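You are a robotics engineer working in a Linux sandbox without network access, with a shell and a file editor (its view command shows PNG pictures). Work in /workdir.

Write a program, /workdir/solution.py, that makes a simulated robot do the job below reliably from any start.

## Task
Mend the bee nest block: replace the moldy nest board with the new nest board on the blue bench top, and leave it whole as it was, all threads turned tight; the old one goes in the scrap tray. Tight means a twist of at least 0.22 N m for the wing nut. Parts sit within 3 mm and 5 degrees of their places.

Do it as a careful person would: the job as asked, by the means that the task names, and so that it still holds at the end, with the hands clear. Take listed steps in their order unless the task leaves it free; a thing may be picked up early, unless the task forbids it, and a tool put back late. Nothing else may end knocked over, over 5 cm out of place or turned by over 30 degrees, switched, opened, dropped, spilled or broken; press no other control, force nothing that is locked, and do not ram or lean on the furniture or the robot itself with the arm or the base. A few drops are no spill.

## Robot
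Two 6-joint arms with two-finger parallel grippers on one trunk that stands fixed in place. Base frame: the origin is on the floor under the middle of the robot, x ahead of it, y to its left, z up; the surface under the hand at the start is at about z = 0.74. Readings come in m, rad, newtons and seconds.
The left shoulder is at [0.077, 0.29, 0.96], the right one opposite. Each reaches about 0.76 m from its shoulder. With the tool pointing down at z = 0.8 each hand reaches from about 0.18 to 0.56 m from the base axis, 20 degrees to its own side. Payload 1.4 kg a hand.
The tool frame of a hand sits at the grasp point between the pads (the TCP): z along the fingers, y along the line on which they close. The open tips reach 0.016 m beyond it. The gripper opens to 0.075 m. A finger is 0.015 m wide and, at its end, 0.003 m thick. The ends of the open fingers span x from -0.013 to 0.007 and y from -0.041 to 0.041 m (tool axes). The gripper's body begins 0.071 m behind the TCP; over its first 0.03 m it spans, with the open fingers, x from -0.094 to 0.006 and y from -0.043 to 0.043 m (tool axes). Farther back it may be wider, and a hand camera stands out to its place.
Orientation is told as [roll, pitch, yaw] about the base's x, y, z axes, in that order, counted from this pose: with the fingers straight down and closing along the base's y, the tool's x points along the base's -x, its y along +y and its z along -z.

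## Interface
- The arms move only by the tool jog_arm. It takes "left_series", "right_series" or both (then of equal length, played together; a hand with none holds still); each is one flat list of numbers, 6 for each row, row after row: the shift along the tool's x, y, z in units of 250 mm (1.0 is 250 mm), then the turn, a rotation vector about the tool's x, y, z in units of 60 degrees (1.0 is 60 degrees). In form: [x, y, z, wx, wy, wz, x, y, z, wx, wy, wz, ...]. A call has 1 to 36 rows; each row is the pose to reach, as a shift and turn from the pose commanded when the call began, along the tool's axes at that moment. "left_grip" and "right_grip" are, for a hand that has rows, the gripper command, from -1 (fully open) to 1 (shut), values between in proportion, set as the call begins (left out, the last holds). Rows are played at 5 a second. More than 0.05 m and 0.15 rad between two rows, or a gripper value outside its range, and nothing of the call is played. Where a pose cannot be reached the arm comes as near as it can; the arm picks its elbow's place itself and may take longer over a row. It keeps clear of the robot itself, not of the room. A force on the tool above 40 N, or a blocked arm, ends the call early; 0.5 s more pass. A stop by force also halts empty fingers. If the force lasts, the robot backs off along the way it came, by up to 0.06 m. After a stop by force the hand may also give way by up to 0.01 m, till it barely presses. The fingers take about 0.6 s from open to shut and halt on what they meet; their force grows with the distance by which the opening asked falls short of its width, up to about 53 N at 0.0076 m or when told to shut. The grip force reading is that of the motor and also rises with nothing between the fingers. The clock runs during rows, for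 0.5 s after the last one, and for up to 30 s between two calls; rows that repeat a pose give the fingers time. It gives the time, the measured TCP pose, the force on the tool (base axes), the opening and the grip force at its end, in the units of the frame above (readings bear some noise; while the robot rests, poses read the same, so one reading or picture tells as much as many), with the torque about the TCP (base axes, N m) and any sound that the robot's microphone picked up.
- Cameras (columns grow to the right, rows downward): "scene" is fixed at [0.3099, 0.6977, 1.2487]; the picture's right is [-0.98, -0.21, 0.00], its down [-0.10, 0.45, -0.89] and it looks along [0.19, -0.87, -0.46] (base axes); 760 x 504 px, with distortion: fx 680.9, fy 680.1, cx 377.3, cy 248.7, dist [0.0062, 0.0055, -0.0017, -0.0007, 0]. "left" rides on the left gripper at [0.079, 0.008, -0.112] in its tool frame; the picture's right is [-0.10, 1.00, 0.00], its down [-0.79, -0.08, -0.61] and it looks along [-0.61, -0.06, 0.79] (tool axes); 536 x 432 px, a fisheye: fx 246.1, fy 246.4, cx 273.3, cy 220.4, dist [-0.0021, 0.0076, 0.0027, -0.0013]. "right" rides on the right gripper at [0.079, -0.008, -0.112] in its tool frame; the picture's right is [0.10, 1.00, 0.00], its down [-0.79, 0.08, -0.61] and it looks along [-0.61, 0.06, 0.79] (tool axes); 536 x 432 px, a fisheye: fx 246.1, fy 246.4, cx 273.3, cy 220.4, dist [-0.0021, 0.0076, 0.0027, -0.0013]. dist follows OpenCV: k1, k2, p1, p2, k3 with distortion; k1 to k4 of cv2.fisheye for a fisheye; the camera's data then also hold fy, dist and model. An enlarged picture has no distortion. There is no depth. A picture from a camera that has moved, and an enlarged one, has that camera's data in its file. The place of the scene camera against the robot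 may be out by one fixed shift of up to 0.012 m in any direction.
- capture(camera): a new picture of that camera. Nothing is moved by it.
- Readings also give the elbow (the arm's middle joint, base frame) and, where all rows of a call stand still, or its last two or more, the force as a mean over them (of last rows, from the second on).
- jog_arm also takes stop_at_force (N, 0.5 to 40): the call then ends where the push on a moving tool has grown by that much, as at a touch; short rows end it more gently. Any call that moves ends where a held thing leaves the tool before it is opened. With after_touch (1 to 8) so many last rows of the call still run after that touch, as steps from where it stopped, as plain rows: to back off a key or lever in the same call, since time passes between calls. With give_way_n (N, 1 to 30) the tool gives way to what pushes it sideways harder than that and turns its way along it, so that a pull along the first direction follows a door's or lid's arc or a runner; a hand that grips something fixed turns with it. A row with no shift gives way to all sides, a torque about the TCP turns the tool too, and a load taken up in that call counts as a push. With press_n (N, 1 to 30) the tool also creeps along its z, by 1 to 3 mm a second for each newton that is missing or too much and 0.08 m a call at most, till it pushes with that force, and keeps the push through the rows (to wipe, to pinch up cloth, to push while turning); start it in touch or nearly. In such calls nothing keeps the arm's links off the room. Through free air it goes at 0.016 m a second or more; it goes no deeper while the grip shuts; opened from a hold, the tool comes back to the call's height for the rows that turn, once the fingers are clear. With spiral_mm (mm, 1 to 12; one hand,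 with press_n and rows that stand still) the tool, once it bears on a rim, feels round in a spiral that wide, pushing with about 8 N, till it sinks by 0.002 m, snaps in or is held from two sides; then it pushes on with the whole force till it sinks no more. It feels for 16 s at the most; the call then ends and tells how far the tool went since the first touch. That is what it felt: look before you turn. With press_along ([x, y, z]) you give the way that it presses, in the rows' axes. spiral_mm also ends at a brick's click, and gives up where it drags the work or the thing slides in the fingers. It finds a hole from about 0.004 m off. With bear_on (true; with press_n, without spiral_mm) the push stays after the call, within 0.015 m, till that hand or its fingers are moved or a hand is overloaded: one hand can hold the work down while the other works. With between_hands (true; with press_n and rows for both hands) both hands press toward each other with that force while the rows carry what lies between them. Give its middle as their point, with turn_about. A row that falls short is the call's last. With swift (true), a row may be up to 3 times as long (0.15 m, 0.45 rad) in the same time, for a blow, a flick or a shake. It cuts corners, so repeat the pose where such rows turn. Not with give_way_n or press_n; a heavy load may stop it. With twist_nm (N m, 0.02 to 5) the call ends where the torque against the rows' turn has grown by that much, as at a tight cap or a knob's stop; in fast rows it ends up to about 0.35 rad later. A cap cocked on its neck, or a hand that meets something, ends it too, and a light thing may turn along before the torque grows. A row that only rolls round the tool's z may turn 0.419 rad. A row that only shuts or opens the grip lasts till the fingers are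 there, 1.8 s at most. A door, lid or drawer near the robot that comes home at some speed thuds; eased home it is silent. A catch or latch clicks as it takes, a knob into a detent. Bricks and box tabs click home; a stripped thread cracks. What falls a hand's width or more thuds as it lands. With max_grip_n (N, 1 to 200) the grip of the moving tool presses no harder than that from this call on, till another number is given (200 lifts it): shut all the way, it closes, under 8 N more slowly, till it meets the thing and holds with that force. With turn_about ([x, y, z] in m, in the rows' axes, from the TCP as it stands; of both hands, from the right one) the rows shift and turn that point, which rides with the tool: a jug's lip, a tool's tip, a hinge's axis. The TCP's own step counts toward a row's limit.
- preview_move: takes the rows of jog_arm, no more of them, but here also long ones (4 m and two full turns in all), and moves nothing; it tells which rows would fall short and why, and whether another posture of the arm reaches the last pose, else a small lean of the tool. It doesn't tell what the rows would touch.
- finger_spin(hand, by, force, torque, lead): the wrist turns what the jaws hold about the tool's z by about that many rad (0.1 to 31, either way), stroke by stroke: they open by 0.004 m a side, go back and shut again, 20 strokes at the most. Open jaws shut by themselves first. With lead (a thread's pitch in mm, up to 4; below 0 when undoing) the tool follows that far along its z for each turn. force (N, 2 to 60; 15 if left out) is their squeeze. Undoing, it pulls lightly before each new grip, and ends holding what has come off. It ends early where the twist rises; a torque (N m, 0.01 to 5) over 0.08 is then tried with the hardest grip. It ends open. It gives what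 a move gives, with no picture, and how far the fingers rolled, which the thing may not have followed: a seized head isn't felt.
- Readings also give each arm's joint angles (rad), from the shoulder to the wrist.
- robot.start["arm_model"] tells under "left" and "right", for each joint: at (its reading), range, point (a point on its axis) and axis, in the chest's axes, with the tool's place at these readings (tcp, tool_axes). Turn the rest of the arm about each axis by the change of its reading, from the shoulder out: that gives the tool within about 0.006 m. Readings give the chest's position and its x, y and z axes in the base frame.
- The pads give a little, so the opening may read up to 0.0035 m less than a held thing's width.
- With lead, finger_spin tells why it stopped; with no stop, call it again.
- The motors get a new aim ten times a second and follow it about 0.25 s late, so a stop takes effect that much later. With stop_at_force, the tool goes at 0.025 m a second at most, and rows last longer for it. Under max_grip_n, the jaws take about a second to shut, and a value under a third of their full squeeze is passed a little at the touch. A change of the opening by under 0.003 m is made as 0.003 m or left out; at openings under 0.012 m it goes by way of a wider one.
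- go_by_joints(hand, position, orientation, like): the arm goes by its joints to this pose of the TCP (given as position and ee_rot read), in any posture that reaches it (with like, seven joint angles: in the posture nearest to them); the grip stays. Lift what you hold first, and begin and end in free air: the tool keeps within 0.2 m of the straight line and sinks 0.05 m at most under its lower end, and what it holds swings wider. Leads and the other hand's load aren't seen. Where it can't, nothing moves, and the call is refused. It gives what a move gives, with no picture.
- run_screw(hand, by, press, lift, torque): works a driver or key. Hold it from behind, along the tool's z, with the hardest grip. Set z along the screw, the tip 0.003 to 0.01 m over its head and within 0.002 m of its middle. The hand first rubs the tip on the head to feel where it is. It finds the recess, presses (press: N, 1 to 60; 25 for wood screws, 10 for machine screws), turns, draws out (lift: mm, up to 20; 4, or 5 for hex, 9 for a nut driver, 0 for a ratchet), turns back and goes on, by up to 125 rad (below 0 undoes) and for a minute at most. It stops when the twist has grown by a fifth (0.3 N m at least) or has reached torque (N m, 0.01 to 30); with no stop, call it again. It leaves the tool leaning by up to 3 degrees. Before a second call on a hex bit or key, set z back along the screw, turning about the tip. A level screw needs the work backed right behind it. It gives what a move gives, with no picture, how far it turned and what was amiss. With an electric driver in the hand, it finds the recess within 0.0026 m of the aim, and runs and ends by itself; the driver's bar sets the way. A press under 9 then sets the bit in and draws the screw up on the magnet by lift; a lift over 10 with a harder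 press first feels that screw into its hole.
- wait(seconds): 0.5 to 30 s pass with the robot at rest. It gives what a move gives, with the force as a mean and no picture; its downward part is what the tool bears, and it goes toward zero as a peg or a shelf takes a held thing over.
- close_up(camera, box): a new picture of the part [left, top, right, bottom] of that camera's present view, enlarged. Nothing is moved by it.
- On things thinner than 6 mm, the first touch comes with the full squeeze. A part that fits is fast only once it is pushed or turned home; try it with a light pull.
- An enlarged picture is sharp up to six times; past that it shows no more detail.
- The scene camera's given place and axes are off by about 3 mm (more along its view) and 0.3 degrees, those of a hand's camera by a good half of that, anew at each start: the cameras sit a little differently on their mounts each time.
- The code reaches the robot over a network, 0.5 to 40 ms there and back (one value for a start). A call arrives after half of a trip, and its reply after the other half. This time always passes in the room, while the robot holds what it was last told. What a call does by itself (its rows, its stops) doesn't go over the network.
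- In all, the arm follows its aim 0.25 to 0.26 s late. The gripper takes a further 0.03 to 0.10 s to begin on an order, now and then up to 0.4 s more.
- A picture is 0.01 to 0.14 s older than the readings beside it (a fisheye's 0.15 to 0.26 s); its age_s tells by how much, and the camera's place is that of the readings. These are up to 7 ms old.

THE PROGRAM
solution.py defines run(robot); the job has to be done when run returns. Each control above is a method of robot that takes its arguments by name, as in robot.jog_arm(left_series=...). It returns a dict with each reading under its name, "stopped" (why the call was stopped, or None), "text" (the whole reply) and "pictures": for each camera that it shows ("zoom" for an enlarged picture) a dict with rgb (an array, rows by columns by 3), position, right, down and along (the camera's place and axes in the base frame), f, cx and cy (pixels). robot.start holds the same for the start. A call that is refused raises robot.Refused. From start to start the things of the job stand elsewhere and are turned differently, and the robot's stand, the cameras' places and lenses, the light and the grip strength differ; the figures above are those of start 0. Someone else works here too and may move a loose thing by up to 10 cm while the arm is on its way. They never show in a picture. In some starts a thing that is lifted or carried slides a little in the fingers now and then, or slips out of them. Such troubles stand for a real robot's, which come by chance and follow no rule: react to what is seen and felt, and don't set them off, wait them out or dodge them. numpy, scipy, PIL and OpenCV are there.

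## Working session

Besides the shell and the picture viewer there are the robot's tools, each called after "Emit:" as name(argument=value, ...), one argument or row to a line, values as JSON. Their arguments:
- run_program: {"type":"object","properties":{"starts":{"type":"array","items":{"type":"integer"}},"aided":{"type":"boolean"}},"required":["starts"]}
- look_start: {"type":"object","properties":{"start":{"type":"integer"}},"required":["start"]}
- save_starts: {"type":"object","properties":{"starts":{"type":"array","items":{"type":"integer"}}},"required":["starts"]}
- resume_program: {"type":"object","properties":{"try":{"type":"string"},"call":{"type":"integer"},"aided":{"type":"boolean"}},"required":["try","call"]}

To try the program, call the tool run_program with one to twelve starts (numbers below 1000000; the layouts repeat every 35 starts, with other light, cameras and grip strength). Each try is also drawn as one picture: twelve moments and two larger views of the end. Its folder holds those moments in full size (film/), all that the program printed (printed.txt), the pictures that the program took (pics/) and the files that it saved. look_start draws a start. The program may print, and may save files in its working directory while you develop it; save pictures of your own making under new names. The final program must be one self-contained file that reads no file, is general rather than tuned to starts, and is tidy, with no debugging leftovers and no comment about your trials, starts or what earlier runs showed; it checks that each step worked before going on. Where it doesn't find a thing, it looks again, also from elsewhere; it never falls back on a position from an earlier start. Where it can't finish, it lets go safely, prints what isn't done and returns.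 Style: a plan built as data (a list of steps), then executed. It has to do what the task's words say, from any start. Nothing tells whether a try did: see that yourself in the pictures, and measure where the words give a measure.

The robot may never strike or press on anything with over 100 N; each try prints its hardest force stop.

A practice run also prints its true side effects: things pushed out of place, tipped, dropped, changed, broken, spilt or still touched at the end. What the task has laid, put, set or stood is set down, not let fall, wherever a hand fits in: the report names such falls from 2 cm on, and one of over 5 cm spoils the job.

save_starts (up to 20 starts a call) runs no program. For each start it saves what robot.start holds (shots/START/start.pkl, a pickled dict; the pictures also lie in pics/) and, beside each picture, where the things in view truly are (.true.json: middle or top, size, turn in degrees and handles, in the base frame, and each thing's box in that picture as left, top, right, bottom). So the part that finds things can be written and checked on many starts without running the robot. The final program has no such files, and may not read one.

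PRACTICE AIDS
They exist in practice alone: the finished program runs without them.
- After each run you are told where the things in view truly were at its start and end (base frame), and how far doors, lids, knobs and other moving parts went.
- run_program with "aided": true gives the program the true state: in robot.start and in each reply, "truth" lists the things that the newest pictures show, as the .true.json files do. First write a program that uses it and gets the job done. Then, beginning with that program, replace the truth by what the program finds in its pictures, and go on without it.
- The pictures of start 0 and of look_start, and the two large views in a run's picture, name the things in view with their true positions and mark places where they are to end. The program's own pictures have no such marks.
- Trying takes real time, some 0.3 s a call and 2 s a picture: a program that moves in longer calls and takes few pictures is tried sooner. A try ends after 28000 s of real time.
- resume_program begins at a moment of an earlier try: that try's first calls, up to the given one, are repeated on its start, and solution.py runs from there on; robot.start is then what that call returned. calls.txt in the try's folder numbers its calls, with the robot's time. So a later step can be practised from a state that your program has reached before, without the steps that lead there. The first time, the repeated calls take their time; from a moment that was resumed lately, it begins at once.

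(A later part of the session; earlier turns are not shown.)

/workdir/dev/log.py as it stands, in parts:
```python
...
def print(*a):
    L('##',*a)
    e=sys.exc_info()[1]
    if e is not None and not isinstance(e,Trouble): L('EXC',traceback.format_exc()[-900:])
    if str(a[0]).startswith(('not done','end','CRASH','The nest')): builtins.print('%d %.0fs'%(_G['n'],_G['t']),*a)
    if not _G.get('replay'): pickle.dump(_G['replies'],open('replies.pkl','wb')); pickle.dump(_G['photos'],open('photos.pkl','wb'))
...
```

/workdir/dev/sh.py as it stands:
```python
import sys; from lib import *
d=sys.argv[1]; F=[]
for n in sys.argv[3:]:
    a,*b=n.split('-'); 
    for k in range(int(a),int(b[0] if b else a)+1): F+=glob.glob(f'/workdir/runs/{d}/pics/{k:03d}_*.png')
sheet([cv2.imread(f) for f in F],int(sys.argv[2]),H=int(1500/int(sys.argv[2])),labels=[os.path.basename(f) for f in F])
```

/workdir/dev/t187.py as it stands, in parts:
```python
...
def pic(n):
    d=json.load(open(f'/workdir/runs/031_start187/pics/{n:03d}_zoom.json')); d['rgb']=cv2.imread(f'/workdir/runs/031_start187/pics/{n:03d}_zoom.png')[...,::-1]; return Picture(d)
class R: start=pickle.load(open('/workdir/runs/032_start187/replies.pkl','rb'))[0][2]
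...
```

Emit:
run_program(
  starts=[247,248,249,250,251,252,253,254,255,256,257,258],
)

```text
start 247: the program ran to its end; ended at 1420 s after 864 calls; force stops 0; side effects: none; picture: runs/046_start247/film.png
truly, at the start (base frame, m): nest board middle [0.405, 0.085, 0.769], turned -30.0 degrees; nest board middle [0.405, 0.085, 0.784], turned -30.0 degrees; nest board middle [0.393, 0.307, 0.747], turned 68.0 degrees; nest board middle [0.405, 0.085, 0.814], turned -30.0 degrees; nest board middle [0.405, 0.085, 0.829], turned -30.0 degrees; roof board middle [0.405, 0.085, 0.845], turned -30.0 degrees; wing nut middle [0.376, 0.035, 0.862], turned -30.0 degrees; wing nut middle [0.434, 0.135, 0.862], turned -30.0 degrees; moldy nest board middle [0.405, 0.085, 0.799], turned -30.0 degrees; scrap tray top [0.46, -0.147, 0.744], turned -108.0 degrees; nest block foot middle [0.405, 0.085, 0.804], turned -30.0 degrees; scrap tray middle [0.46, -0.147, 0.751], turned -108.0 degrees; escape cone middle [0.27, -0.35, 0.766], turned -90.0 degrees; escape cone middle [0.27, -0.42, 0.766], turned -90.0 degrees; short batten middle [0.457, -0.377, 0.749], turned 0.0 degrees
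truly, at the end (base frame, m): nest board middle [0.404, 0.087, 0.769], turned -30.0 degrees; nest board middle [0.404, 0.087, 0.784], turned -30.0 degrees; nest board middle [0.404, 0.087, 0.799], turned -30.0 degrees; nest board middle [0.404, 0.087, 0.814], turned -30.0 degrees; nest board middle [0.404, 0.087, 0.829], turned -30.0 degrees; roof board middle [0.404, 0.087, 0.844], turned -30.0 degrees; wing nut middle [0.375, 0.037, 0.862], turned -161.0 degrees; wing nut middle [0.433, 0.137, 0.862], turned 46.0 degrees; moldy nest board middle [0.462, -0.148, 0.751], turned -108.0 degrees; scrap tray top [0.46, -0.147, 0.744], turned -108.0 degrees; escape cone middle [0.27, -0.42, 0.766], turned -90.0 degrees; escape cone middle [0.27, -0.35, 0.766], turned -90.0 degrees; short batten middle [0.457, -0.43, 0.749], turned 0.0 degrees; short batten middle [0.457, -0.377, 0.749], turned 0.0 degrees; frame feeder middle [0.5, 0.583, 0.795], turned -90.0 degrees; mini hive roof middle [0.32, 0.7, 0.755], turned -90.0 degrees
done: find the things on the bench
done: tell which board is moldy
done: note where the block stands
done: bring the block within easy reach
done: take off wing nut 1
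done: take off wing nut 2
done: lay the roof aside
done: lay nest board 5 aside
done: lay nest board 4 aside
done: put the moldy board in the scrap tray
done: put the new nest board on the block
done: put nest board 4 on the block
done: put nest board 5 on the block
done: put the roof on the block
done: screw wing nut 1 on
done: screw wing nut 2 on
done: tighten wing nut 1
done: tighten wing nut 2
done: check that wing nut 1 is still tight
done: check that wing nut 2 is still tight
done: put the block back in its place
done: look the block over
done: take the hands away
The nest block is mended.

start 248: the program ran to its end; ended at 1408 s after 849 calls; force stops 0; side effects: none; picture: runs/046_start248/film.png
truly, at the start (base frame, m): nest board middle [0.455, 0.135, 0.769], turned -30.0 degrees; nest board middle [0.455, 0.135, 0.784], turned -30.0 degrees; nest board middle [0.436, 0.335, 0.747], turned 127.0 degrees; nest board middle [0.455, 0.135, 0.814], turned -30.0 degrees; nest board middle [0.455, 0.135, 0.829], turned -30.0 degrees; roof board middle [0.455, 0.135, 0.845], turned -30.0 degrees; wing nut middle [0.426, 0.085, 0.862], turned -30.0 degrees; wing nut middle [0.484, 0.185, 0.862], turned -30.0 degrees; moldy nest board middle [0.455, 0.135, 0.799], turned -30.0 degrees; scrap tray top [0.484, -0.139, 0.744], turned -92.0 degrees; nest block foot middle [0.455, 0.135, 0.804], turned -30.0 degrees; scrap tray middle [0.484, -0.139, 0.751], turned -92.0 degrees; escape cone middle [0.32, -0.3, 0.766], turned -90.0 degrees; escape cone middle [0.32, -0.37, 0.766], turned -90.0 degrees
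truly, at the end (base frame, m): nest board middle [0.454, 0.136, 0.769], turned -30.0 degrees; nest board middle [0.454, 0.136, 0.784], turned -30.0 degrees; nest board middle [0.455, 0.136, 0.799], turned 150.0 degrees; nest board middle [0.455, 0.136, 0.814], turned -30.0 degrees; nest board middle [0.454, 0.136, 0.829], turned -30.0 degrees; roof board middle [0.454, 0.136, 0.844], turned -30.0 degrees; wing nut middle [0.425, 0.086, 0.862], turned 35.0 degrees; wing nut middle [0.483, 0.186, 0.862], turned 53.0 degrees; moldy nest board middle [0.481, -0.14, 0.751], turned -92.0 degrees; scrap tray top [0.484, -0.139, 0.744], turned -92.0 degrees; escape cone middle [0.32, -0.37, 0.766], turned -90.0 degrees; escape cone middle [0.32, -0.3, 0.766], turned -90.0 degrees; long batten middle [0.297, -0.685, 0.749], turned -90.0 degrees; short batten middle [0.507, -0.38, 0.749], turned 0.0 degrees; long batten middle [0.35, -0.685, 0.749], turned -90.0 degrees; short batten middle [0.507, -0.327, 0.749], turned 0.0 degrees
done: find the things on the bench
done: tell which board is moldy
done: note where the block stands
done: bring the block within easy reach
done: take off wing nut 1
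done: take off wing nut 2
done: lay the roof aside
done: lay nest board 5 aside
done: lay nest board 4 aside
done: put the moldy board in the scrap tray
done: put the new nest board on the block
done: put nest board 4 on the block
done: put nest board 5 on the block
done: put the roof on the block
done: screw wing nut 1 on
done: screw wing nut 2 on
done: tighten wing nut 1
done: tighten wing nut 2
done: check that wing nut 1 is still tight
done: check that wing nut 2 is still tight
done: put the block back in its place
done: look the block over
done: take the hands away
The nest block is mended.

start 249: the program ran to its end; ended at 1413 s after 839 calls; force stops 0; side effects: none; picture: runs/046_start249/film.png
truly, at the start (base frame, m): nest board middle [0.405, -0.065, 0.769], turned -30.0 degrees; nest board middle [0.405, -0.065, 0.784], turned -30.0 degrees; nest board middle [0.436, 0.206, 0.747], turned -149.0 degrees; nest board middle [0.405, -0.065, 0.814], turned -30.0 degrees; nest board middle [0.405, -0.065, 0.829], turned -30.0 degrees; roof board middle [0.405, -0.065, 0.845], turned -30.0 degrees; wing nut middle [0.376, -0.115, 0.862], turned -30.0 degrees; wing nut middle [0.434, -0.015, 0.862], turned -30.0 degrees; moldy nest board middle [0.405, -0.065, 0.799], turned -30.0 degrees; scrap tray top [0.424, -0.326, 0.744], turned -100.0 degrees; scrap tray middle [0.424, -0.326, 0.751], turned -100.0 degrees; nest block foot middle [0.405, -0.065, 0.804], turned -30.0 degrees; escape cone middle [0.27, -0.5, 0.766], turned -90.0 degrees; short batten middle [0.457, -0.527, 0.749], turned 0.0 degrees; escape cone middle [0.27, -0.57, 0.766], turned -90.0 degrees
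truly, at the end (base frame, m): nest board middle [0.406, -0.066, 0.769], turned -30.0 degrees; nest board middle [0.406, -0.066, 0.784], turned -30.0 degrees; nest board middle [0.406, -0.066, 0.799], turned 150.0 degrees; nest board middle [0.406, -0.066, 0.814], turned -30.0 degrees; nest board middle [0.406, -0.066, 0.829], turned -30.0 degrees; roof board middle [0.406, -0.066, 0.844], turned -30.0 degrees; wing nut middle [0.376, -0.116, 0.862], turned 93.0 degrees; wing nut middle [0.435, -0.016, 0.862], turned -72.0 degrees; moldy nest board middle [0.425, -0.326, 0.751], turned -100.0 degrees; scrap tray top [0.424, -0.326, 0.744], turned -100.0 degrees; escape cone middle [0.27, -0.5, 0.766], turned -90.0 degrees; escape cone middle [0.27, -0.57, 0.766], turned -90.0 degrees; mini hive roof middle [0.32, 0.55, 0.755], turned -90.0 degrees; scrap tray middle [0.424, -0.326, 0.751], turned -100.0 degrees; mini frame middle [0.5, 0.477, 0.795], turned -90.0 degrees; frame feeder middle [0.5, 0.432, 0.795], turned -90.0 degrees
done: find the things on the bench
done: tell which board is moldy
done: note where the block stands
done: bring the block within easy reach
done: take off wing nut 1
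done: take off wing nut 2
done: lay the roof aside
done: lay nest board 5 aside
done: lay nest board 4 aside
done: put the moldy board in the scrap tray
done: put the new nest board on the block
done: put nest board 4 on the block
done: put nest board 5 on the block
done: put the roof on the block
done: screw wing nut 1 on
done: screw wing nut 2 on
done: tighten wing nut 1
done: tighten wing nut 2
done: check that wing nut 1 is still tight
done: check that wing nut 2 is still tight
done: put the block back in its place
done: look the block over
done: take the hands away
The nest block is mended.

start 250: the program ran to its end; ended at 1081 s after 606 calls; force stops 0; side effects: nest foot was pushed out of place; nest roof is still touched; picture: runs/046_start250/film.png
truly, at the start (base frame, m): nest board middle [0.505, 0.085, 0.769], turned -30.0 degrees; nest board middle [0.505, 0.085, 0.784], turned -30.0 degrees; nest board middle [0.509, 0.302, 0.747], turned 117.0 degrees; nest board middle [0.505, 0.085, 0.814], turned -30.0 degrees; nest board middle [0.505, 0.085, 0.829], turned -30.0 degrees; roof board middle [0.505, 0.085, 0.845], turned -30.0 degrees; wing nut middle [0.476, 0.035, 0.862], turned -30.0 degrees; wing nut middle [0.534, 0.135, 0.862], turned -30.0 degrees; moldy nest board middle [0.505, 0.085, 0.799], turned -30.0 degrees; scrap tray top [0.454, -0.112, 0.744], turned -95.0 degrees; scrap tray middle [0.454, -0.112, 0.751], turned -95.0 degrees; nest block foot middle [0.505, 0.085, 0.804], turned -30.0 degrees; escape cone middle [0.37, -0.35, 0.766], turned -90.0 degrees; escape cone middle [0.37, -0.42, 0.766], turned -90.0 degrees
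truly, at the end (base frame, m): nest board middle [0.42, 0.0, 0.769], turned 139.0 degrees; nest board middle [0.42, 0.0, 0.784], turned 139.0 degrees; nest board middle [0.509, 0.302, 0.747], turned 117.0 degrees; nest board middle [0.42, -0.001, 0.814], turned 139.0 degrees; nest board middle [0.42, -0.001, 0.829], turned 139.0 degrees; roof board middle [0.412, -0.253, 0.77], turned 88.0 degrees; wing nut middle [0.369, 0.253, 0.749], turned 179.0 degrees; wing nut middle [0.379, 0.177, 0.749], turned -150.0 degrees; moldy nest board middle [0.42, 0.0, 0.799], turned 139.0 degrees; scrap tray top [0.5, -0.148, 0.744], turned -78.0 degrees; escape cone middle [0.37, -0.35, 0.766], turned -90.0 degrees; scrap tray middle [0.5, -0.148, 0.751], turned -78.0 degrees; escape cone middle [0.37, -0.42, 0.766], turned -90.0 degrees; short batten middle [0.557, -0.377, 0.749], turned 0.0 degrees; short batten middle [0.557, -0.43, 0.749], turned 0.0 degrees; nest block foot middle [0.421, -0.001, 0.804], turned 139.0 degrees
roof aside: something is in the way of the roof
trying to lay the roof aside: something is in the way of the roof
trying to lay the roof aside: something is in the way of the roof
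trying to lay the roof aside: something is in the way of the roof
trying to lay the roof aside: something is in the way of the roof
trying to lay the roof aside: something is in the way of the roof
not done: lay the roof aside; lay nest board 5 aside; lay nest board 4 aside; put the moldy board in the scrap tray; put the new nest board on the block; put nest board 4 on the block; put nest board 5 on the block; put the roof on the block; screw wing nut 1 on; screw wing nut 2 on; tighten wing nut 1; tighten wing nut 2; check that wing nut 1 is still tight; check that wing nut 2 is still tight; put the block back in its place; look the block over
trying to take the hands away: something is in the way of the roof
trying to take the hands away: something is in the way of the roof
trying to take the hands away: something is in the way of the roof
trying to take the hands away: something is in the way of the roof
trying to take the hands away: something is in the way of the roof
trying to take the hands away: something is in the way of the roof
trying to take the hands away: something is in the way of the roof
trying to take the hands away: something is in the way of the roof
trying to take the hands away: something is in the way of the roof
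trying to take the hands away: something is in the way of the roof
trying to take the hands away: something is in the way of the roof
trying to take the hands away: something is in the way of the roof
trying to take the hands away: something is in the way of the roof
trying to take the hands away: something is in the way of the roof
trying to take the hands away: something is in the way of the roof
trying to take the hands away: something is in the way of the roof
trying to take the hands away: something is in the way of the roof
trying to take the hands away: something is in the way of the roof
trying to take the hands away: something is in the way of the roof
trying to take the hands away: something is in the way of the roof
trying to take the hands away: something is in the way of the roof
trying to take the hands away: something is in the way of the roof
trying to take the hands away: something is in the way of the roof
trying to take the hands away: something is in the way of the roof
not done: take the hands away
The nest block is not mended.

start 251: the program ran to its end; ended at 1554 s after 988 calls; force stops 0; side effects: none; picture: runs/046_start251/film.png
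truly, at the start (base frame, m): nest board middle [0.405, -0.065, 0.769], turned -30.0 degrees; nest board middle [0.405, -0.065, 0.784], turned -30.0 degrees; nest board middle [0.458, 0.15, 0.747], turned 21.0 degrees; nest board middle [0.405, -0.065, 0.814], turned -30.0 degrees; nest board middle [0.405, -0.065, 0.829], turned -30.0 degrees; roof board middle [0.405, -0.065, 0.845], turned -30.0 degrees; wing nut middle [0.376, -0.115, 0.862], turned -30.0 degrees; wing nut middle [0.434, -0.015, 0.862], turned -30.0 degrees; moldy nest board middle [0.405, -0.065, 0.799], turned -30.0 degrees; scrap tray top [0.401, -0.327, 0.744], turned -92.0 degrees; scrap tray middle [0.401, -0.327, 0.751], turned -92.0 degrees; nest block foot middle [0.405, -0.065, 0.804], turned -30.0 degrees; escape cone middle [0.27, -0.5, 0.766], turned -90.0 degrees; short batten middle [0.457, -0.527, 0.749], turned 0.0 degrees; escape cone middle [0.27, -0.57, 0.766], turned -90.0 degrees
truly, at the end (base frame, m): nest board middle [0.403, -0.066, 0.769], turned -30.0 degrees; nest board middle [0.403, -0.066, 0.784], turned -30.0 degrees; nest board middle [0.403, -0.066, 0.799], turned -30.0 degrees; nest board middle [0.403, -0.066, 0.814], turned -30.0 degrees; nest board middle [0.403, -0.066, 0.829], turned -30.0 degrees; roof board middle [0.404, -0.066, 0.844], turned -30.0 degrees; wing nut middle [0.375, -0.116, 0.862], turned 98.0 degrees; wing nut middle [0.433, -0.016, 0.862], turned -69.0 degrees; moldy nest board middle [0.4, -0.326, 0.751], turned -92.0 degrees; scrap tray top [0.401, -0.327, 0.744], turned -92.0 degrees; escape cone middle [0.27, -0.5, 0.766], turned -90.0 degrees; escape cone middle [0.27, -0.57, 0.766], turned -90.0 degrees; mini hive roof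 middle [0.32, 0.55, 0.755], turned -90.0 degrees; scrap tray middle [0.401, -0.327, 0.751], turned -92.0 degrees; mini frame middle [0.5, 0.477, 0.795], turned -90.0 degrees; frame feeder middle [0.5, 0.432, 0.795], turned -90.0 degrees
done: find the things on the bench
done: tell which board is moldy
done: note where the block stands
done: bring the block within easy reach
done: take off wing nut 1
done: take off wing nut 2
done: lay the roof aside
done: lay nest board 5 aside
done: lay nest board 4 aside
done: put the moldy board in the scrap tray
trying to put the new nest board on the block: the left arm stopped short: stopped in row 9 (left hand): the held thing left the tool; the commanded pose is now the measured one
done: put the new nest board on the block
trying to put nest board 4 on the block: the fingers did not get round nest board 4
trying to put nest board 4 on the block: nest board 4 is not where it was
done: put nest board 4 on the block
done: put nest board 5 on the block
done: put the roof on the block
done: screw wing nut 1 on
done: screw wing nut 2 on
done: tighten wing nut 1
done: tighten wing nut 2
done: check that wing nut 1 is still tight
done: check that wing nut 2 is still tight
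done: put the block back in its place
done: look the block over
done: take the hands away
The nest block is mended.

start 252: the program ran to its end; ended at 1377 s after 814 calls; force stops 0; side effects: none; picture: runs/046_start252/film.png
truly, at the start (base frame, m): nest board middle [0.405, -0.015, 0.769], turned -30.0 degrees; nest board middle [0.405, -0.015, 0.784], turned -30.0 degrees; nest board middle [0.419, 0.199, 0.747], turned 138.0 degrees; nest board middle [0.405, -0.015, 0.814], turned -30.0 degrees; nest board middle [0.405, -0.015, 0.829], turned -30.0 degrees; roof board middle [0.405, -0.015, 0.845], turned -30.0 degrees; wing nut middle [0.376, -0.065, 0.862], turned -30.0 degrees; wing nut middle [0.434, 0.035, 0.862], turned -30.0 degrees; moldy nest board middle [0.405, -0.015, 0.799], turned -30.0 degrees; scrap tray top [0.355, -0.292, 0.744], turned -77.0 degrees; nest block foot middle [0.405, -0.015, 0.804], turned -30.0 degrees; scrap tray middle [0.355, -0.292, 0.751], turned -77.0 degrees; escape cone middle [0.27, -0.45, 0.766], turned -90.0 degrees; leaflet middle [0.667, 0.062, 0.873], turned -99.0 degrees; escape cone middle [0.27, -0.52, 0.766], turned -90.0 degrees; short batten middle [0.457, -0.477, 0.749], turned 0.0 degrees
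truly, at the end (base frame, m): nest board middle [0.405, -0.015, 0.769], turned -30.0 degrees; nest board middle [0.405, -0.015, 0.784], turned -30.0 degrees; nest board middle [0.405, -0.015, 0.799], turned 150.0 degrees; nest board middle [0.405, -0.015, 0.814], turned -30.0 degrees; nest board middle [0.405, -0.014, 0.829], turned -30.0 degrees; roof board middle [0.405, -0.014, 0.844], turned -30.0 degrees; wing nut middle [0.377, -0.065, 0.862], turned 104.0 degrees; wing nut middle [0.434, 0.036, 0.862], turned -137.0 degrees; moldy nest board middle [0.355, -0.295, 0.751], turned -77.0 degrees; scrap tray top [0.355, -0.292, 0.744], turned -77.0 degrees; escape cone middle [0.27, -0.45, 0.766], turned -90.0 degrees; escape cone middle [0.27, -0.52, 0.766], turned -90.0 degrees; scrap tray middle [0.355, -0.292, 0.751], turned -77.0 degrees; mini hive roof middle [0.32, 0.6, 0.755], turned -90.0 degrees; frame feeder middle [0.5, 0.482, 0.795], turned -90.0 degrees; short batten middle [0.457, -0.477, 0.749], turned 0.0 degrees
done: find the things on the bench
done: tell which board is moldy
done: note where the block stands
done: bring the block within easy reach
done: take off wing nut 1
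done: take off wing nut 2
done: lay the roof aside
done: lay nest board 5 aside
done: lay nest board 4 aside
done: put the moldy board in the scrap tray
done: put the new nest board on the block
done: put nest board 4 on the block
done: put nest board 5 on the block
done: put the roof on the block
done: screw wing nut 1 on
done: screw wing nut 2 on
done: tighten wing nut 1
done: tighten wing nut 2
done: check that wing nut 1 is still tight
done: check that wing nut 2 is still tight
done: put the block back in its place
done: look the block over
done: take the hands away
The nest block is mended.

start 253: the program ran to its end; ended at 1512 s after 891 calls; force stops 0; side effects: none; picture: runs/046_start253/film.png
truly, at the start (base frame, m): nest board middle [0.405, 0.035, 0.769], turned -30.0 degrees; nest board middle [0.405, 0.035, 0.784], turned -30.0 degrees; nest board middle [0.349, 0.294, 0.747], turned 95.0 degrees; nest board middle [0.405, 0.035, 0.814], turned -30.0 degrees; nest board middle [0.405, 0.035, 0.829], turned -30.0 degrees; roof board middle [0.405, 0.035, 0.845], turned -30.0 degrees; wing nut middle [0.376, -0.015, 0.862], turned -30.0 degrees; wing nut middle [0.434, 0.085, 0.862], turned -30.0 degrees; moldy nest board middle [0.405, 0.035, 0.799], turned -30.0 degrees; scrap tray top [0.439, -0.235, 0.744], turned -97.0 degrees; scrap tray middle [0.439, -0.235, 0.751], turned -97.0 degrees; nest block foot middle [0.405, 0.035, 0.804], turned -30.0 degrees; escape cone middle [0.27, -0.4, 0.766], turned -90.0 degrees; short batten middle [0.457, -0.427, 0.749], turned 0.0 degrees; escape cone middle [0.27, -0.47, 0.766], turned -90.0 degrees; short batten middle [0.457, -0.48, 0.749], turned 0.0 degrees
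truly, at the end (base frame, m): nest board middle [0.406, 0.034, 0.769], turned -31.0 degrees; nest board middle [0.406, 0.034, 0.784], turned -31.0 degrees; nest board middle [0.406, 0.034, 0.799], turned 149.0 degrees; nest board middle [0.405, 0.034, 0.814], turned -30.0 degrees; nest board middle [0.406, 0.034, 0.829], turned -30.0 degrees; roof board middle [0.406, 0.035, 0.844], turned -30.0 degrees; wing nut middle [0.377, -0.016, 0.862], turned -74.0 degrees; wing nut middle [0.435, 0.085, 0.862], turned 32.0 degrees; moldy nest board middle [0.441, -0.237, 0.751], turned -97.0 degrees; scrap tray top [0.439, -0.235, 0.744], turned -97.0 degrees; escape cone middle [0.27, -0.4, 0.766], turned -90.0 degrees; escape cone middle [0.27, -0.47, 0.766], turned -90.0 degrees; short batten middle [0.457, -0.427, 0.749], turned 0.0 degrees; short batten middle [0.457, -0.48, 0.749], turned 0.0 degrees; mini hive roof middle [0.32, 0.65, 0.755], turned -90.0 degrees; scrap tray middle [0.439, -0.235, 0.751], turned -97.0 degrees
done: find the things on the bench
done: tell which board is moldy
done: note where the block stands
done: bring the block within easy reach
trying to take off wing nut 1: the left arm stopped short: stopped in row 20 (left hand): the held thing left the tool; the commanded pose is now the measured one
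done: take off wing nut 1
done: take off wing nut 2
done: lay the roof aside
done: lay nest board 5 aside
done: lay nest board 4 aside
done: put the moldy board in the scrap tray
done: put the new nest board on the block
done: put nest board 4 on the block
done: put nest board 5 on the block
done: put the roof on the block
done: screw wing nut 1 on
done: screw wing nut 2 on
done: tighten wing nut 1
done: tighten wing nut 2
done: check that wing nut 1 is still tight
done: check that wing nut 2 is still tight
done: put the block back in its place
done: look the block over
done: take the hands away
The nest block is mended.

start 254: the program ran to its end; ended at 1392 s after 829 calls; force stops 0; side effects: none; picture: runs/046_start254/film.png
truly, at the start (base frame, m): nest board middle [0.455, 0.085, 0.769], turned -30.0 degrees; nest board middle [0.455, 0.085, 0.784], turned -30.0 degrees; nest board middle [0.486, 0.276, 0.747], turned 116.0 degrees; nest board middle [0.455, 0.085, 0.814], turned -30.0 degrees; nest board middle [0.455, 0.085, 0.829], turned -30.0 degrees; roof board middle [0.455, 0.085, 0.845], turned -30.0 degrees; wing nut middle [0.426, 0.035, 0.862], turned -30.0 degrees; wing nut middle [0.484, 0.135, 0.862], turned -30.0 degrees; moldy nest board middle [0.455, 0.085, 0.799], turned -30.0 degrees; scrap tray top [0.422, -0.178, 0.744], turned -86.0 degrees; nest block foot middle [0.455, 0.085, 0.804], turned -30.0 degrees; scrap tray middle [0.422, -0.178, 0.751], turned -86.0 degrees; escape cone middle [0.32, -0.35, 0.766], turned -90.0 degrees; escape cone middle [0.32, -0.42, 0.766], turned -90.0 degrees
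truly, at the end (base frame, m): nest board middle [0.454, 0.085, 0.769], turned -30.0 degrees; nest board middle [0.454, 0.085, 0.784], turned -30.0 degrees; nest board middle [0.454, 0.086, 0.799], turned 150.0 degrees; nest board middle [0.454, 0.085, 0.814], turned -30.0 degrees; nest board middle [0.454, 0.085, 0.829], turned -30.0 degrees; roof board middle [0.454, 0.086, 0.844], turned -30.0 degrees; wing nut middle [0.425, 0.035, 0.862], turned 26.0 degrees; wing nut middle [0.483, 0.135, 0.862], turned 57.0 degrees; moldy nest board middle [0.42, -0.179, 0.751], turned -86.0 degrees; scrap tray top [0.422, -0.178, 0.744], turned -86.0 degrees; escape cone middle [0.32, -0.42, 0.766], turned -90.0 degrees; escape cone middle [0.32, -0.35, 0.766], turned -90.0 degrees; short batten middle [0.507, -0.43, 0.749], turned 0.0 degrees; short batten middle [0.507, -0.377, 0.749], turned 0.0 degrees; scrap tray middle [0.422, -0.178, 0.751], turned -86.0 degrees; mini hive roof middle [0.37, 0.7, 0.755], turned -90.0 degrees
done: find the things on the bench
done: tell which board is moldy
done: note where the block stands
done: bring the block within easy reach
done: take off wing nut 1
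done: take off wing nut 2
done: lay the roof aside
done: lay nest board 5 aside
done: lay nest board 4 aside
done: put the moldy board in the scrap tray
done: put the new nest board on the block
done: put nest board 4 on the block
done: put nest board 5 on the block
done: put the roof on the block
trying to screw wing nut 1 on: wing nut 1 is not where it was
done: screw wing nut 1 on
done: screw wing nut 2 on
done: tighten wing nut 1
done: tighten wing nut 2
done: check that wing nut 1 is still tight
done: check that wing nut 2 is still tight
done: put the block back in its place
done: look the block over
done: take the hands away
The nest block is mended.

start 255: the program ran to its end; ended at 1773 s after 1129 calls; force stops 0; side effects: none; picture: runs/046_start255/film.png
truly, at the start (base frame, m): nest board middle [0.455, -0.065, 0.769], turned -30.0 degrees; nest board middle [0.455, -0.065, 0.784], turned -30.0 degrees; nest board middle [0.459, 0.123, 0.747], turned -101.0 degrees; nest board middle [0.455, -0.065, 0.814], turned -30.0 degrees; nest board middle [0.455, -0.065, 0.829], turned -30.0 degrees; roof board middle [0.455, -0.065, 0.845], turned -30.0 degrees; wing nut middle [0.426, -0.115, 0.862], turned -30.0 degrees; wing nut middle [0.484, -0.015, 0.862], turned -30.0 degrees; moldy nest board middle [0.455, -0.065, 0.799], turned -30.0 degrees; scrap tray top [0.463, -0.318, 0.744], turned -110.0 degrees; nest block foot middle [0.455, -0.065, 0.804], turned -30.0 degrees; scrap tray middle [0.463, -0.318, 0.751], turned -110.0 degrees; escape cone middle [0.32, -0.5, 0.766], turned -90.0 degrees
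truly, at the end (base frame, m): nest board middle [0.454, -0.065, 0.769], turned -30.0 degrees; nest board middle [0.454, -0.065, 0.784], turned -30.0 degrees; nest board middle [0.455, -0.065, 0.799], turned -30.0 degrees; nest board middle [0.455, -0.065, 0.814], turned -30.0 degrees; nest board middle [0.455, -0.065, 0.829], turned -30.0 degrees; roof board middle [0.454, -0.065, 0.844], turned -30.0 degrees; wing nut middle [0.425, -0.116, 0.862], turned 99.0 degrees; wing nut middle [0.483, -0.015, 0.862], turned 111.0 degrees; moldy nest board middle [0.463, -0.317, 0.751], turned -110.0 degrees; scrap tray top [0.463, -0.318, 0.744], turned -110.0 degrees; escape cone middle [0.32, -0.5, 0.766], turned -90.0 degrees; escape cone middle [0.32, -0.57, 0.766], turned -90.0 degrees; mini hive roof middle [0.37, 0.55, 0.755], turned -90.0 degrees; scrap tray middle [0.463, -0.318, 0.751], turned -110.0 degrees; short batten middle [0.507, -0.527, 0.749], turned 0.0 degrees; mini frame middle [0.55, 0.477, 0.795], turned -90.0 degrees
done: find the things on the bench
done: tell which board is moldy
done: note where the block stands
done: bring the block within easy reach
done: take off wing nut 1
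done: take off wing nut 2
done: lay the roof aside
done: lay nest board 5 aside
done: lay nest board 4 aside
done: put the moldy board in the scrap tray
trying to put the new nest board on the block: the fingers did not get round the new nest board
done: put the new nest board on the block
done: put nest board 4 on the block
done: put nest board 5 on the block
done: put the roof on the block
done: screw wing nut 1 on
done: screw wing nut 2 on
done: tighten wing nut 1
done: tighten wing nut 2
done: check that wing nut 1 is still tight
done: check that wing nut 2 is still tight
done: put the block back in its place
done: look the block over
done: take the hands away
The nest block is mended.

start 256: the program ran to its end; ended at 1510 s after 912 calls; force stops 0; side effects: none; picture: runs/046_start256/film.png
truly, at the start (base frame, m): nest board middle [0.405, 0.035, 0.769], turned -30.0 degrees; nest board middle [0.405, 0.035, 0.784], turned -30.0 degrees; nest board middle [0.317, 0.278, 0.747], turned -7.0 degrees; nest board middle [0.405, 0.035, 0.814], turned -30.0 degrees; nest board middle [0.405, 0.035, 0.829], turned -30.0 degrees; roof board middle [0.405, 0.035, 0.845], turned -30.0 degrees; wing nut middle [0.376, -0.015, 0.862], turned -30.0 degrees; wing nut middle [0.434, 0.085, 0.862], turned -30.0 degrees; moldy nest board middle [0.405, 0.035, 0.799], turned -30.0 degrees; scrap tray top [0.351, -0.242, 0.744], turned -79.0 degrees; scrap tray middle [0.351, -0.242, 0.751], turned -79.0 degrees; nest block foot middle [0.405, 0.035, 0.804], turned -30.0 degrees; escape cone middle [0.27, -0.4, 0.766], turned -90.0 degrees; escape cone middle [0.27, -0.47, 0.766], turned -90.0 degrees; short batten middle [0.457, -0.427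, 0.749], turned 0.0 degrees
truly, at the end (base frame, m): nest board middle [0.404, 0.037, 0.769], turned -30.0 degrees; nest board middle [0.404, 0.037, 0.784], turned -30.0 degrees; nest board middle [0.404, 0.037, 0.799], turned -30.0 degrees; nest board middle [0.405, 0.037, 0.814], turned -30.0 degrees; nest board middle [0.405, 0.037, 0.829], turned -30.0 degrees; roof board middle [0.405, 0.037, 0.844], turned -30.0 degrees; wing nut middle [0.376, -0.014, 0.862], turned 110.0 degrees; wing nut middle [0.433, 0.087, 0.862], turned 42.0 degrees; moldy nest board middle [0.351, -0.242, 0.751], turned -79.0 degrees; scrap tray top [0.351, -0.242, 0.744], turned -79.0 degrees; escape cone middle [0.27, -0.4, 0.766], turned -90.0 degrees; escape cone middle [0.27, -0.47, 0.766], turned -90.0 degrees; scrap tray middle [0.351, -0.242, 0.751], turned -79.0 degrees; short batten middle [0.457, -0.427, 0.749], turned 0.0 degrees; mini hive roof middle [0.32, 0.65, 0.755], turned -90.0 degrees; short batten middle [0.457, -0.48, 0.749], turned 0.0 degrees
done: find the things on the bench
done: tell which board is moldy
done: note where the block stands
done: bring the block within easy reach
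done: take off wing nut 1
done: take off wing nut 2
done: lay the roof aside
done: lay nest board 5 aside
done: lay nest board 4 aside
done: put the moldy board in the scrap tray
done: put the new nest board on the block
done: put nest board 4 on the block
done: put nest board 5 on the block
done: put the roof on the block
done: screw wing nut 1 on
done: screw wing nut 2 on
done: tighten wing nut 1
done: tighten wing nut 2
done: check that wing nut 1 is still tight
done: check that wing nut 2 is still tight
done: put the block back in its place
done: look the block over
done: take the hands away
The nest block is mended.

start 257: the program ran to its end; ended at 1531 s after 912 calls; force stops 0; side effects: none; picture: runs/046_start257/film.png
truly, at the start (base frame, m): nest board middle [0.455, -0.065, 0.769], turned -30.0 degrees; nest board middle [0.455, -0.065, 0.784], turned -30.0 degrees; nest board middle [0.429, 0.157, 0.747], turned 154.0 degrees; nest board middle [0.455, -0.065, 0.814], turned -30.0 degrees; nest board middle [0.455, -0.065, 0.829], turned -30.0 degrees; roof board middle [0.455, -0.065, 0.845], turned -30.0 degrees; wing nut middle [0.426, -0.115, 0.862], turned -30.0 degrees; wing nut middle [0.484, -0.015, 0.862], turned -30.0 degrees; moldy nest board middle [0.455, -0.065, 0.799], turned -30.0 degrees; scrap tray top [0.407, -0.334, 0.744], turned -70.0 degrees; nest block foot middle [0.455, -0.065, 0.804], turned -30.0 degrees; scrap tray middle [0.407, -0.334, 0.751], turned -70.0 degrees; escape cone middle [0.32, -0.5, 0.766], turned -90.0 degrees
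truly, at the end (base frame, m): nest board middle [0.454, -0.066, 0.769], turned -30.0 degrees; nest board middle [0.454, -0.066, 0.784], turned -30.0 degrees; nest board middle [0.454, -0.066, 0.799], turned 150.0 degrees; nest board middle [0.454, -0.066, 0.814], turned -30.0 degrees; nest board middle [0.454, -0.066, 0.829], turned -30.0 degrees; roof board middle [0.454, -0.066, 0.844], turned -30.0 degrees; wing nut middle [0.426, -0.117, 0.862], turned 97.0 degrees; wing nut middle [0.483, -0.016, 0.862], turned 104.0 degrees; moldy nest board middle [0.407, -0.335, 0.751], turned -70.0 degrees; scrap tray top [0.407, -0.334, 0.744], turned -70.0 degrees; escape cone middle [0.32, -0.5, 0.766], turned -90.0 degrees; escape cone middle [0.32, -0.57, 0.766], turned -90.0 degrees; mini hive roof middle [0.37, 0.55, 0.755], turned -90.0 degrees; scrap tray middle [0.407, -0.334, 0.751], turned -70.0 degrees; short batten middle [0.507, -0.527, 0.749], turned 0.0 degrees; short batten middle [0.507, -0.58, 0.749], turned 0.0 degrees
done: find the things on the bench
done: tell which board is moldy
done: note where the block stands
done: bring the block within easy reach
done: take off wing nut 1
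done: take off wing nut 2
trying to lay the roof aside: the right arm stopped short: stopped in row 5 (right hand): the held thing left the tool; the commanded pose is now the measured one
done: lay the roof aside
done: lay nest board 5 aside
done: lay nest board 4 aside
done: put the moldy board in the scrap tray
trying to put the new nest board on the block: the new nest board is not where it was
done: put the new nest board on the block
done: put nest board 4 on the block
done: put nest board 5 on the block
done: put the roof on the block
done: screw wing nut 1 on
done: screw wing nut 2 on
done: tighten wing nut 1
done: tighten wing nut 2
done: check that wing nut 1 is still tight
done: check that wing nut 2 is still tight
done: put the block back in its place
done: look the block over
done: take the hands away
The nest block is mended.

start 258: the program ran to its end; ended at 1389 s after 830 calls; force stops 0; side effects: none; picture: runs/046_start258/film.png
truly, at the start (base frame, m): nest board middle [0.405, 0.085, 0.769], turned -30.0 degrees; nest board middle [0.405, 0.085, 0.784], turned -30.0 degrees; nest board middle [0.441, 0.246, 0.747], turned -96.0 degrees; nest board middle [0.405, 0.085, 0.814], turned -30.0 degrees; nest board middle [0.405, 0.085, 0.829], turned -30.0 degrees; roof board middle [0.405, 0.085, 0.845], turned -30.0 degrees; wing nut middle [0.376, 0.035, 0.862], turned -30.0 degrees; wing nut middle [0.434, 0.135, 0.862], turned -30.0 degrees; moldy nest board middle [0.405, 0.085, 0.799], turned -30.0 degrees; scrap tray top [0.366, -0.144, 0.744], turned -73.0 degrees; nest block foot middle [0.405, 0.085, 0.804], turned -30.0 degrees; scrap tray middle [0.366, -0.144, 0.751], turned -73.0 degrees; escape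 cone middle [0.27, -0.35, 0.766], turned -90.0 degrees; escape cone middle [0.27, -0.42, 0.766], turned -90.0 degrees
truly, at the end (base frame, m): nest board middle [0.405, 0.086, 0.769], turned -30.0 degrees; nest board middle [0.405, 0.086, 0.784], turned -30.0 degrees; nest board middle [0.405, 0.086, 0.799], turned 150.0 degrees; nest board middle [0.405, 0.086, 0.814], turned -30.0 degrees; nest board middle [0.404, 0.086, 0.829], turned -30.0 degrees; roof board middle [0.405, 0.086, 0.844], turned -30.0 degrees; wing nut middle [0.376, 0.036, 0.862], turned 11.0 degrees; wing nut middle [0.434, 0.136, 0.862], turned 49.0 degrees; moldy nest board middle [0.365, -0.148, 0.751], turned -72.0 degrees; scrap tray top [0.366, -0.144, 0.744], turned -73.0 degrees; escape cone middle [0.27, -0.42, 0.766], turned -90.0 degrees; escape cone middle [0.27, -0.35, 0.766], turned -90.0 degrees; short batten middle [0.457, -0.43, 0.749], turned 0.0 degrees; short batten middle [0.457, -0.377, 0.749], turned 0.0 degrees; mini hive roof middle [0.32, 0.7, 0.755], turned -90.0 degrees; frame feeder middle [0.5, 0.582, 0.795], turned -90.0 degrees
done: find the things on the bench
done: tell which board is moldy
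done: note where the block stands
done: bring the block within easy reach
done: take off wing nut 1
done: take off wing nut 2
done: lay the roof aside
done: lay nest board 5 aside
done: lay nest board 4 aside
done: put the moldy board in the scrap tray
done: put the new nest board on the block
done: put nest board 4 on the block
done: put nest board 5 on the block
done: put the roof on the block
done: screw wing nut 1 on
done: screw wing nut 2 on
done: tighten wing nut 1
done: tighten wing nut 2
done: check that wing nut 1 is still tight
done: check that wing nut 2 is still tight
done: put the block back in its place
done: look the block over
done: take the hands away
The nest block is mended.
```

```bash
cd /workdir/dev; head -16 ../runs/046_start250/printed.txt | cut -c1-170; grep -n "go_by_joints\|capture" ../runs/046_start250/calls.txt | awk '{printf "%s:%s:%s ",$1,$2,substr($4,1,3)}' | sed 's/[0-9]*:\([0-9]*:\)/\1/g'; echo; ls ../runs/046_start250/pics | grep png | sort -n | tr '\n' ' ' | sed 's/_zoom.png//g' | cut -c1-1400
```

```text
done: find the things on the bench
done: tell which board is moldy
done: note where the block stands
done: bring the block within easy reach
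done: take off wing nut 1
done: take off wing nut 2
trying to lay the roof aside: the block is not where it was
trying to lay the roof aside: something is in the way of the roof
trying to lay the roof aside: something is in the way of the roof
trying to lay the roof aside: something is in the way of the roof
trying to lay the roof aside: something is in the way of the roof
trying to lay the roof aside: something is in the way of the roof
trying to lay the roof aside: something is in the way of the roof
trying to lay the roof aside: something is in the way of the roof
trying to lay the roof aside: something is in the way of the roof
trying to lay the roof aside: something is in the way of the roof
1:0.8:go_ 3:5.0:go_ 5:7.0:cap 11:11.9:cap 15:18.2:cap 19:22.1:cap 22:26.8:cap 263:478.3:cap 
000_left.png 000_right.png 000_scene.png 006_left.png 007 008 009 010 013_left.png 014 018_right.png 019 020 022_right.png 023 026_right.png 027 028 029 033 035 038 040 052 055 056 058 064 073 082 091 100 108 114 124 132 138 146 153 162 166 169 170 177 180 181 183 190 199 205 213 220 228 234 241 247 252 259 265 274 280 285 288 296 298 299 304_left.png 305 306 309 311 313 322 324 331 339 346 354 361 368 376 383 391 398 405 413 420 427 435 442 449 457 464 471 479 486 493 501 508 515 522 530 537 544 551 559 566 573 580 588 595 602 609 617 624 631 638 646 653 660 
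```

View /workdir/runs/046_start250/film.png

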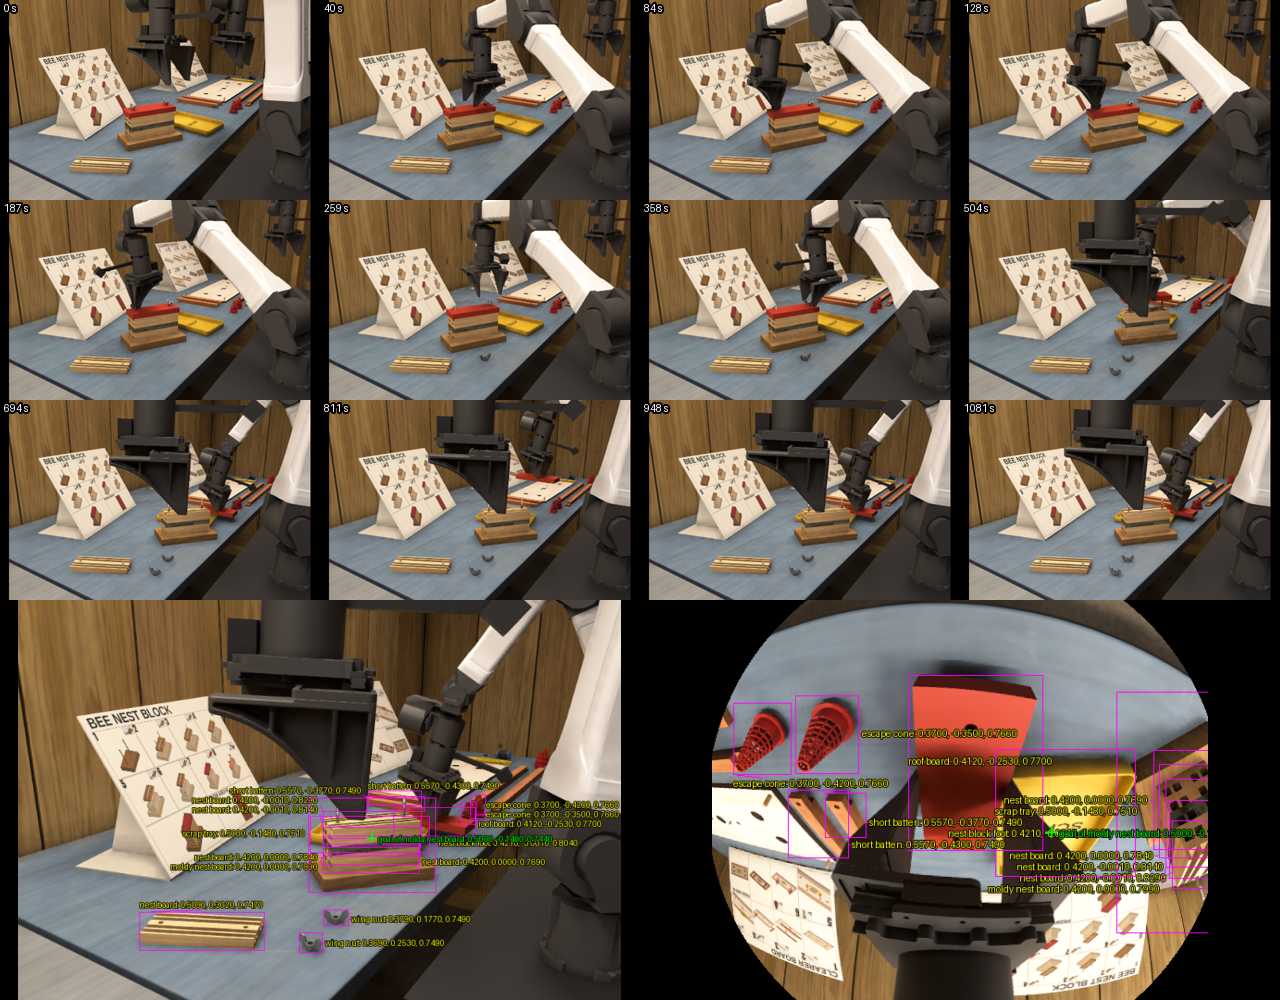

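```bash
cd /workdir/dev; python3 sh.py 046_start250 5 247-324; sed -n 225,282p ../runs/046_start250/calls.txt | awk '{printf "%s:%s:%s ",$1,$2,substr($4,1,3)}'
```

```text
225:411.2:jog 226:414.8:jog 227:414.8:clo 228:416.2:jog 229:417.6:jog 230:418.9:jog 231:423.2:jog 232:425.1:jog 233:426.5:jog 234:430.0:jog 235:430.0:clo 236:431.4:jog 237:432.8:jog 238:434.1:jog 239:438.4:jog 240:440.4:jog 241:440.4:clo 242:441.8:jog 243:443.6:jog 244:445.3:jog 245:447.0:jog 246:447.0:clo 247:452.4:jog 248:452.4:clo 249:454.2:jog 250:455.7:jog 251:457.9:jog 252:459.6:jog 253:460.5:jog 254:461.8:jog 255:463.9:jog 256:464.0:clo 257:474.3:jog 258:474.4:clo 259:474.6:clo 260:475.6:jog 261:477.4:jog 262:478.3:jog 263:478.3:cap 264:479.0:clo 265:479.5:clo 266:485.9:jog 267:490.5:jog 268:490.5:clo 269:492.6:jog 270:492.6:clo 271:494.6:jog 272:494.7:clo 273:496.3:jog 274:497.8:jog 275:499.1:jog 276:500.6:jog 277:502.2:jog 278:503.7:jog 279:505.4:jog 280:505.5:clo 281:510.5:jog 282:510.5:clo 
```

View /workdir/dev/v.png

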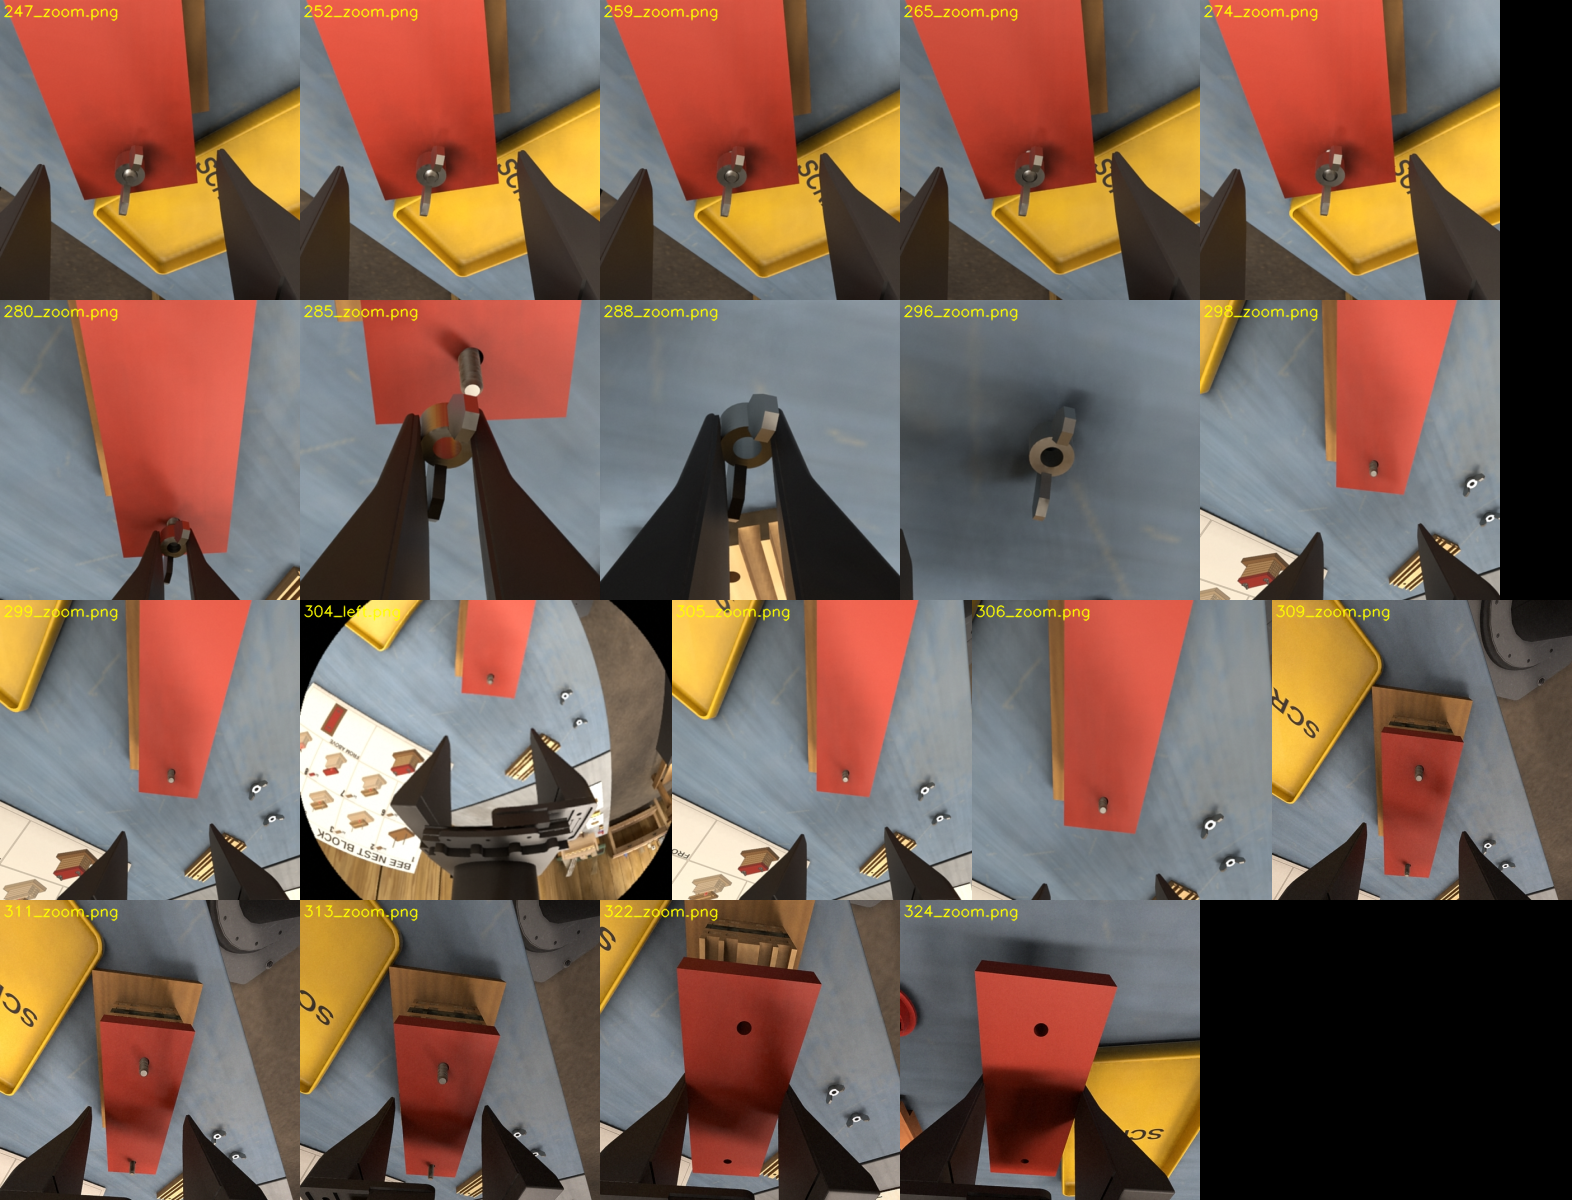

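```bash
cd /workdir; cat > solution.py <<'E'
def run(robot):
    s = robot.start
    print({k: v for k, v in s.items() if k.startswith("left") or k in ("t", "stopped")})
    print(s.get("text", "")[:200], list(s))
E
```

```text
(no output)
```

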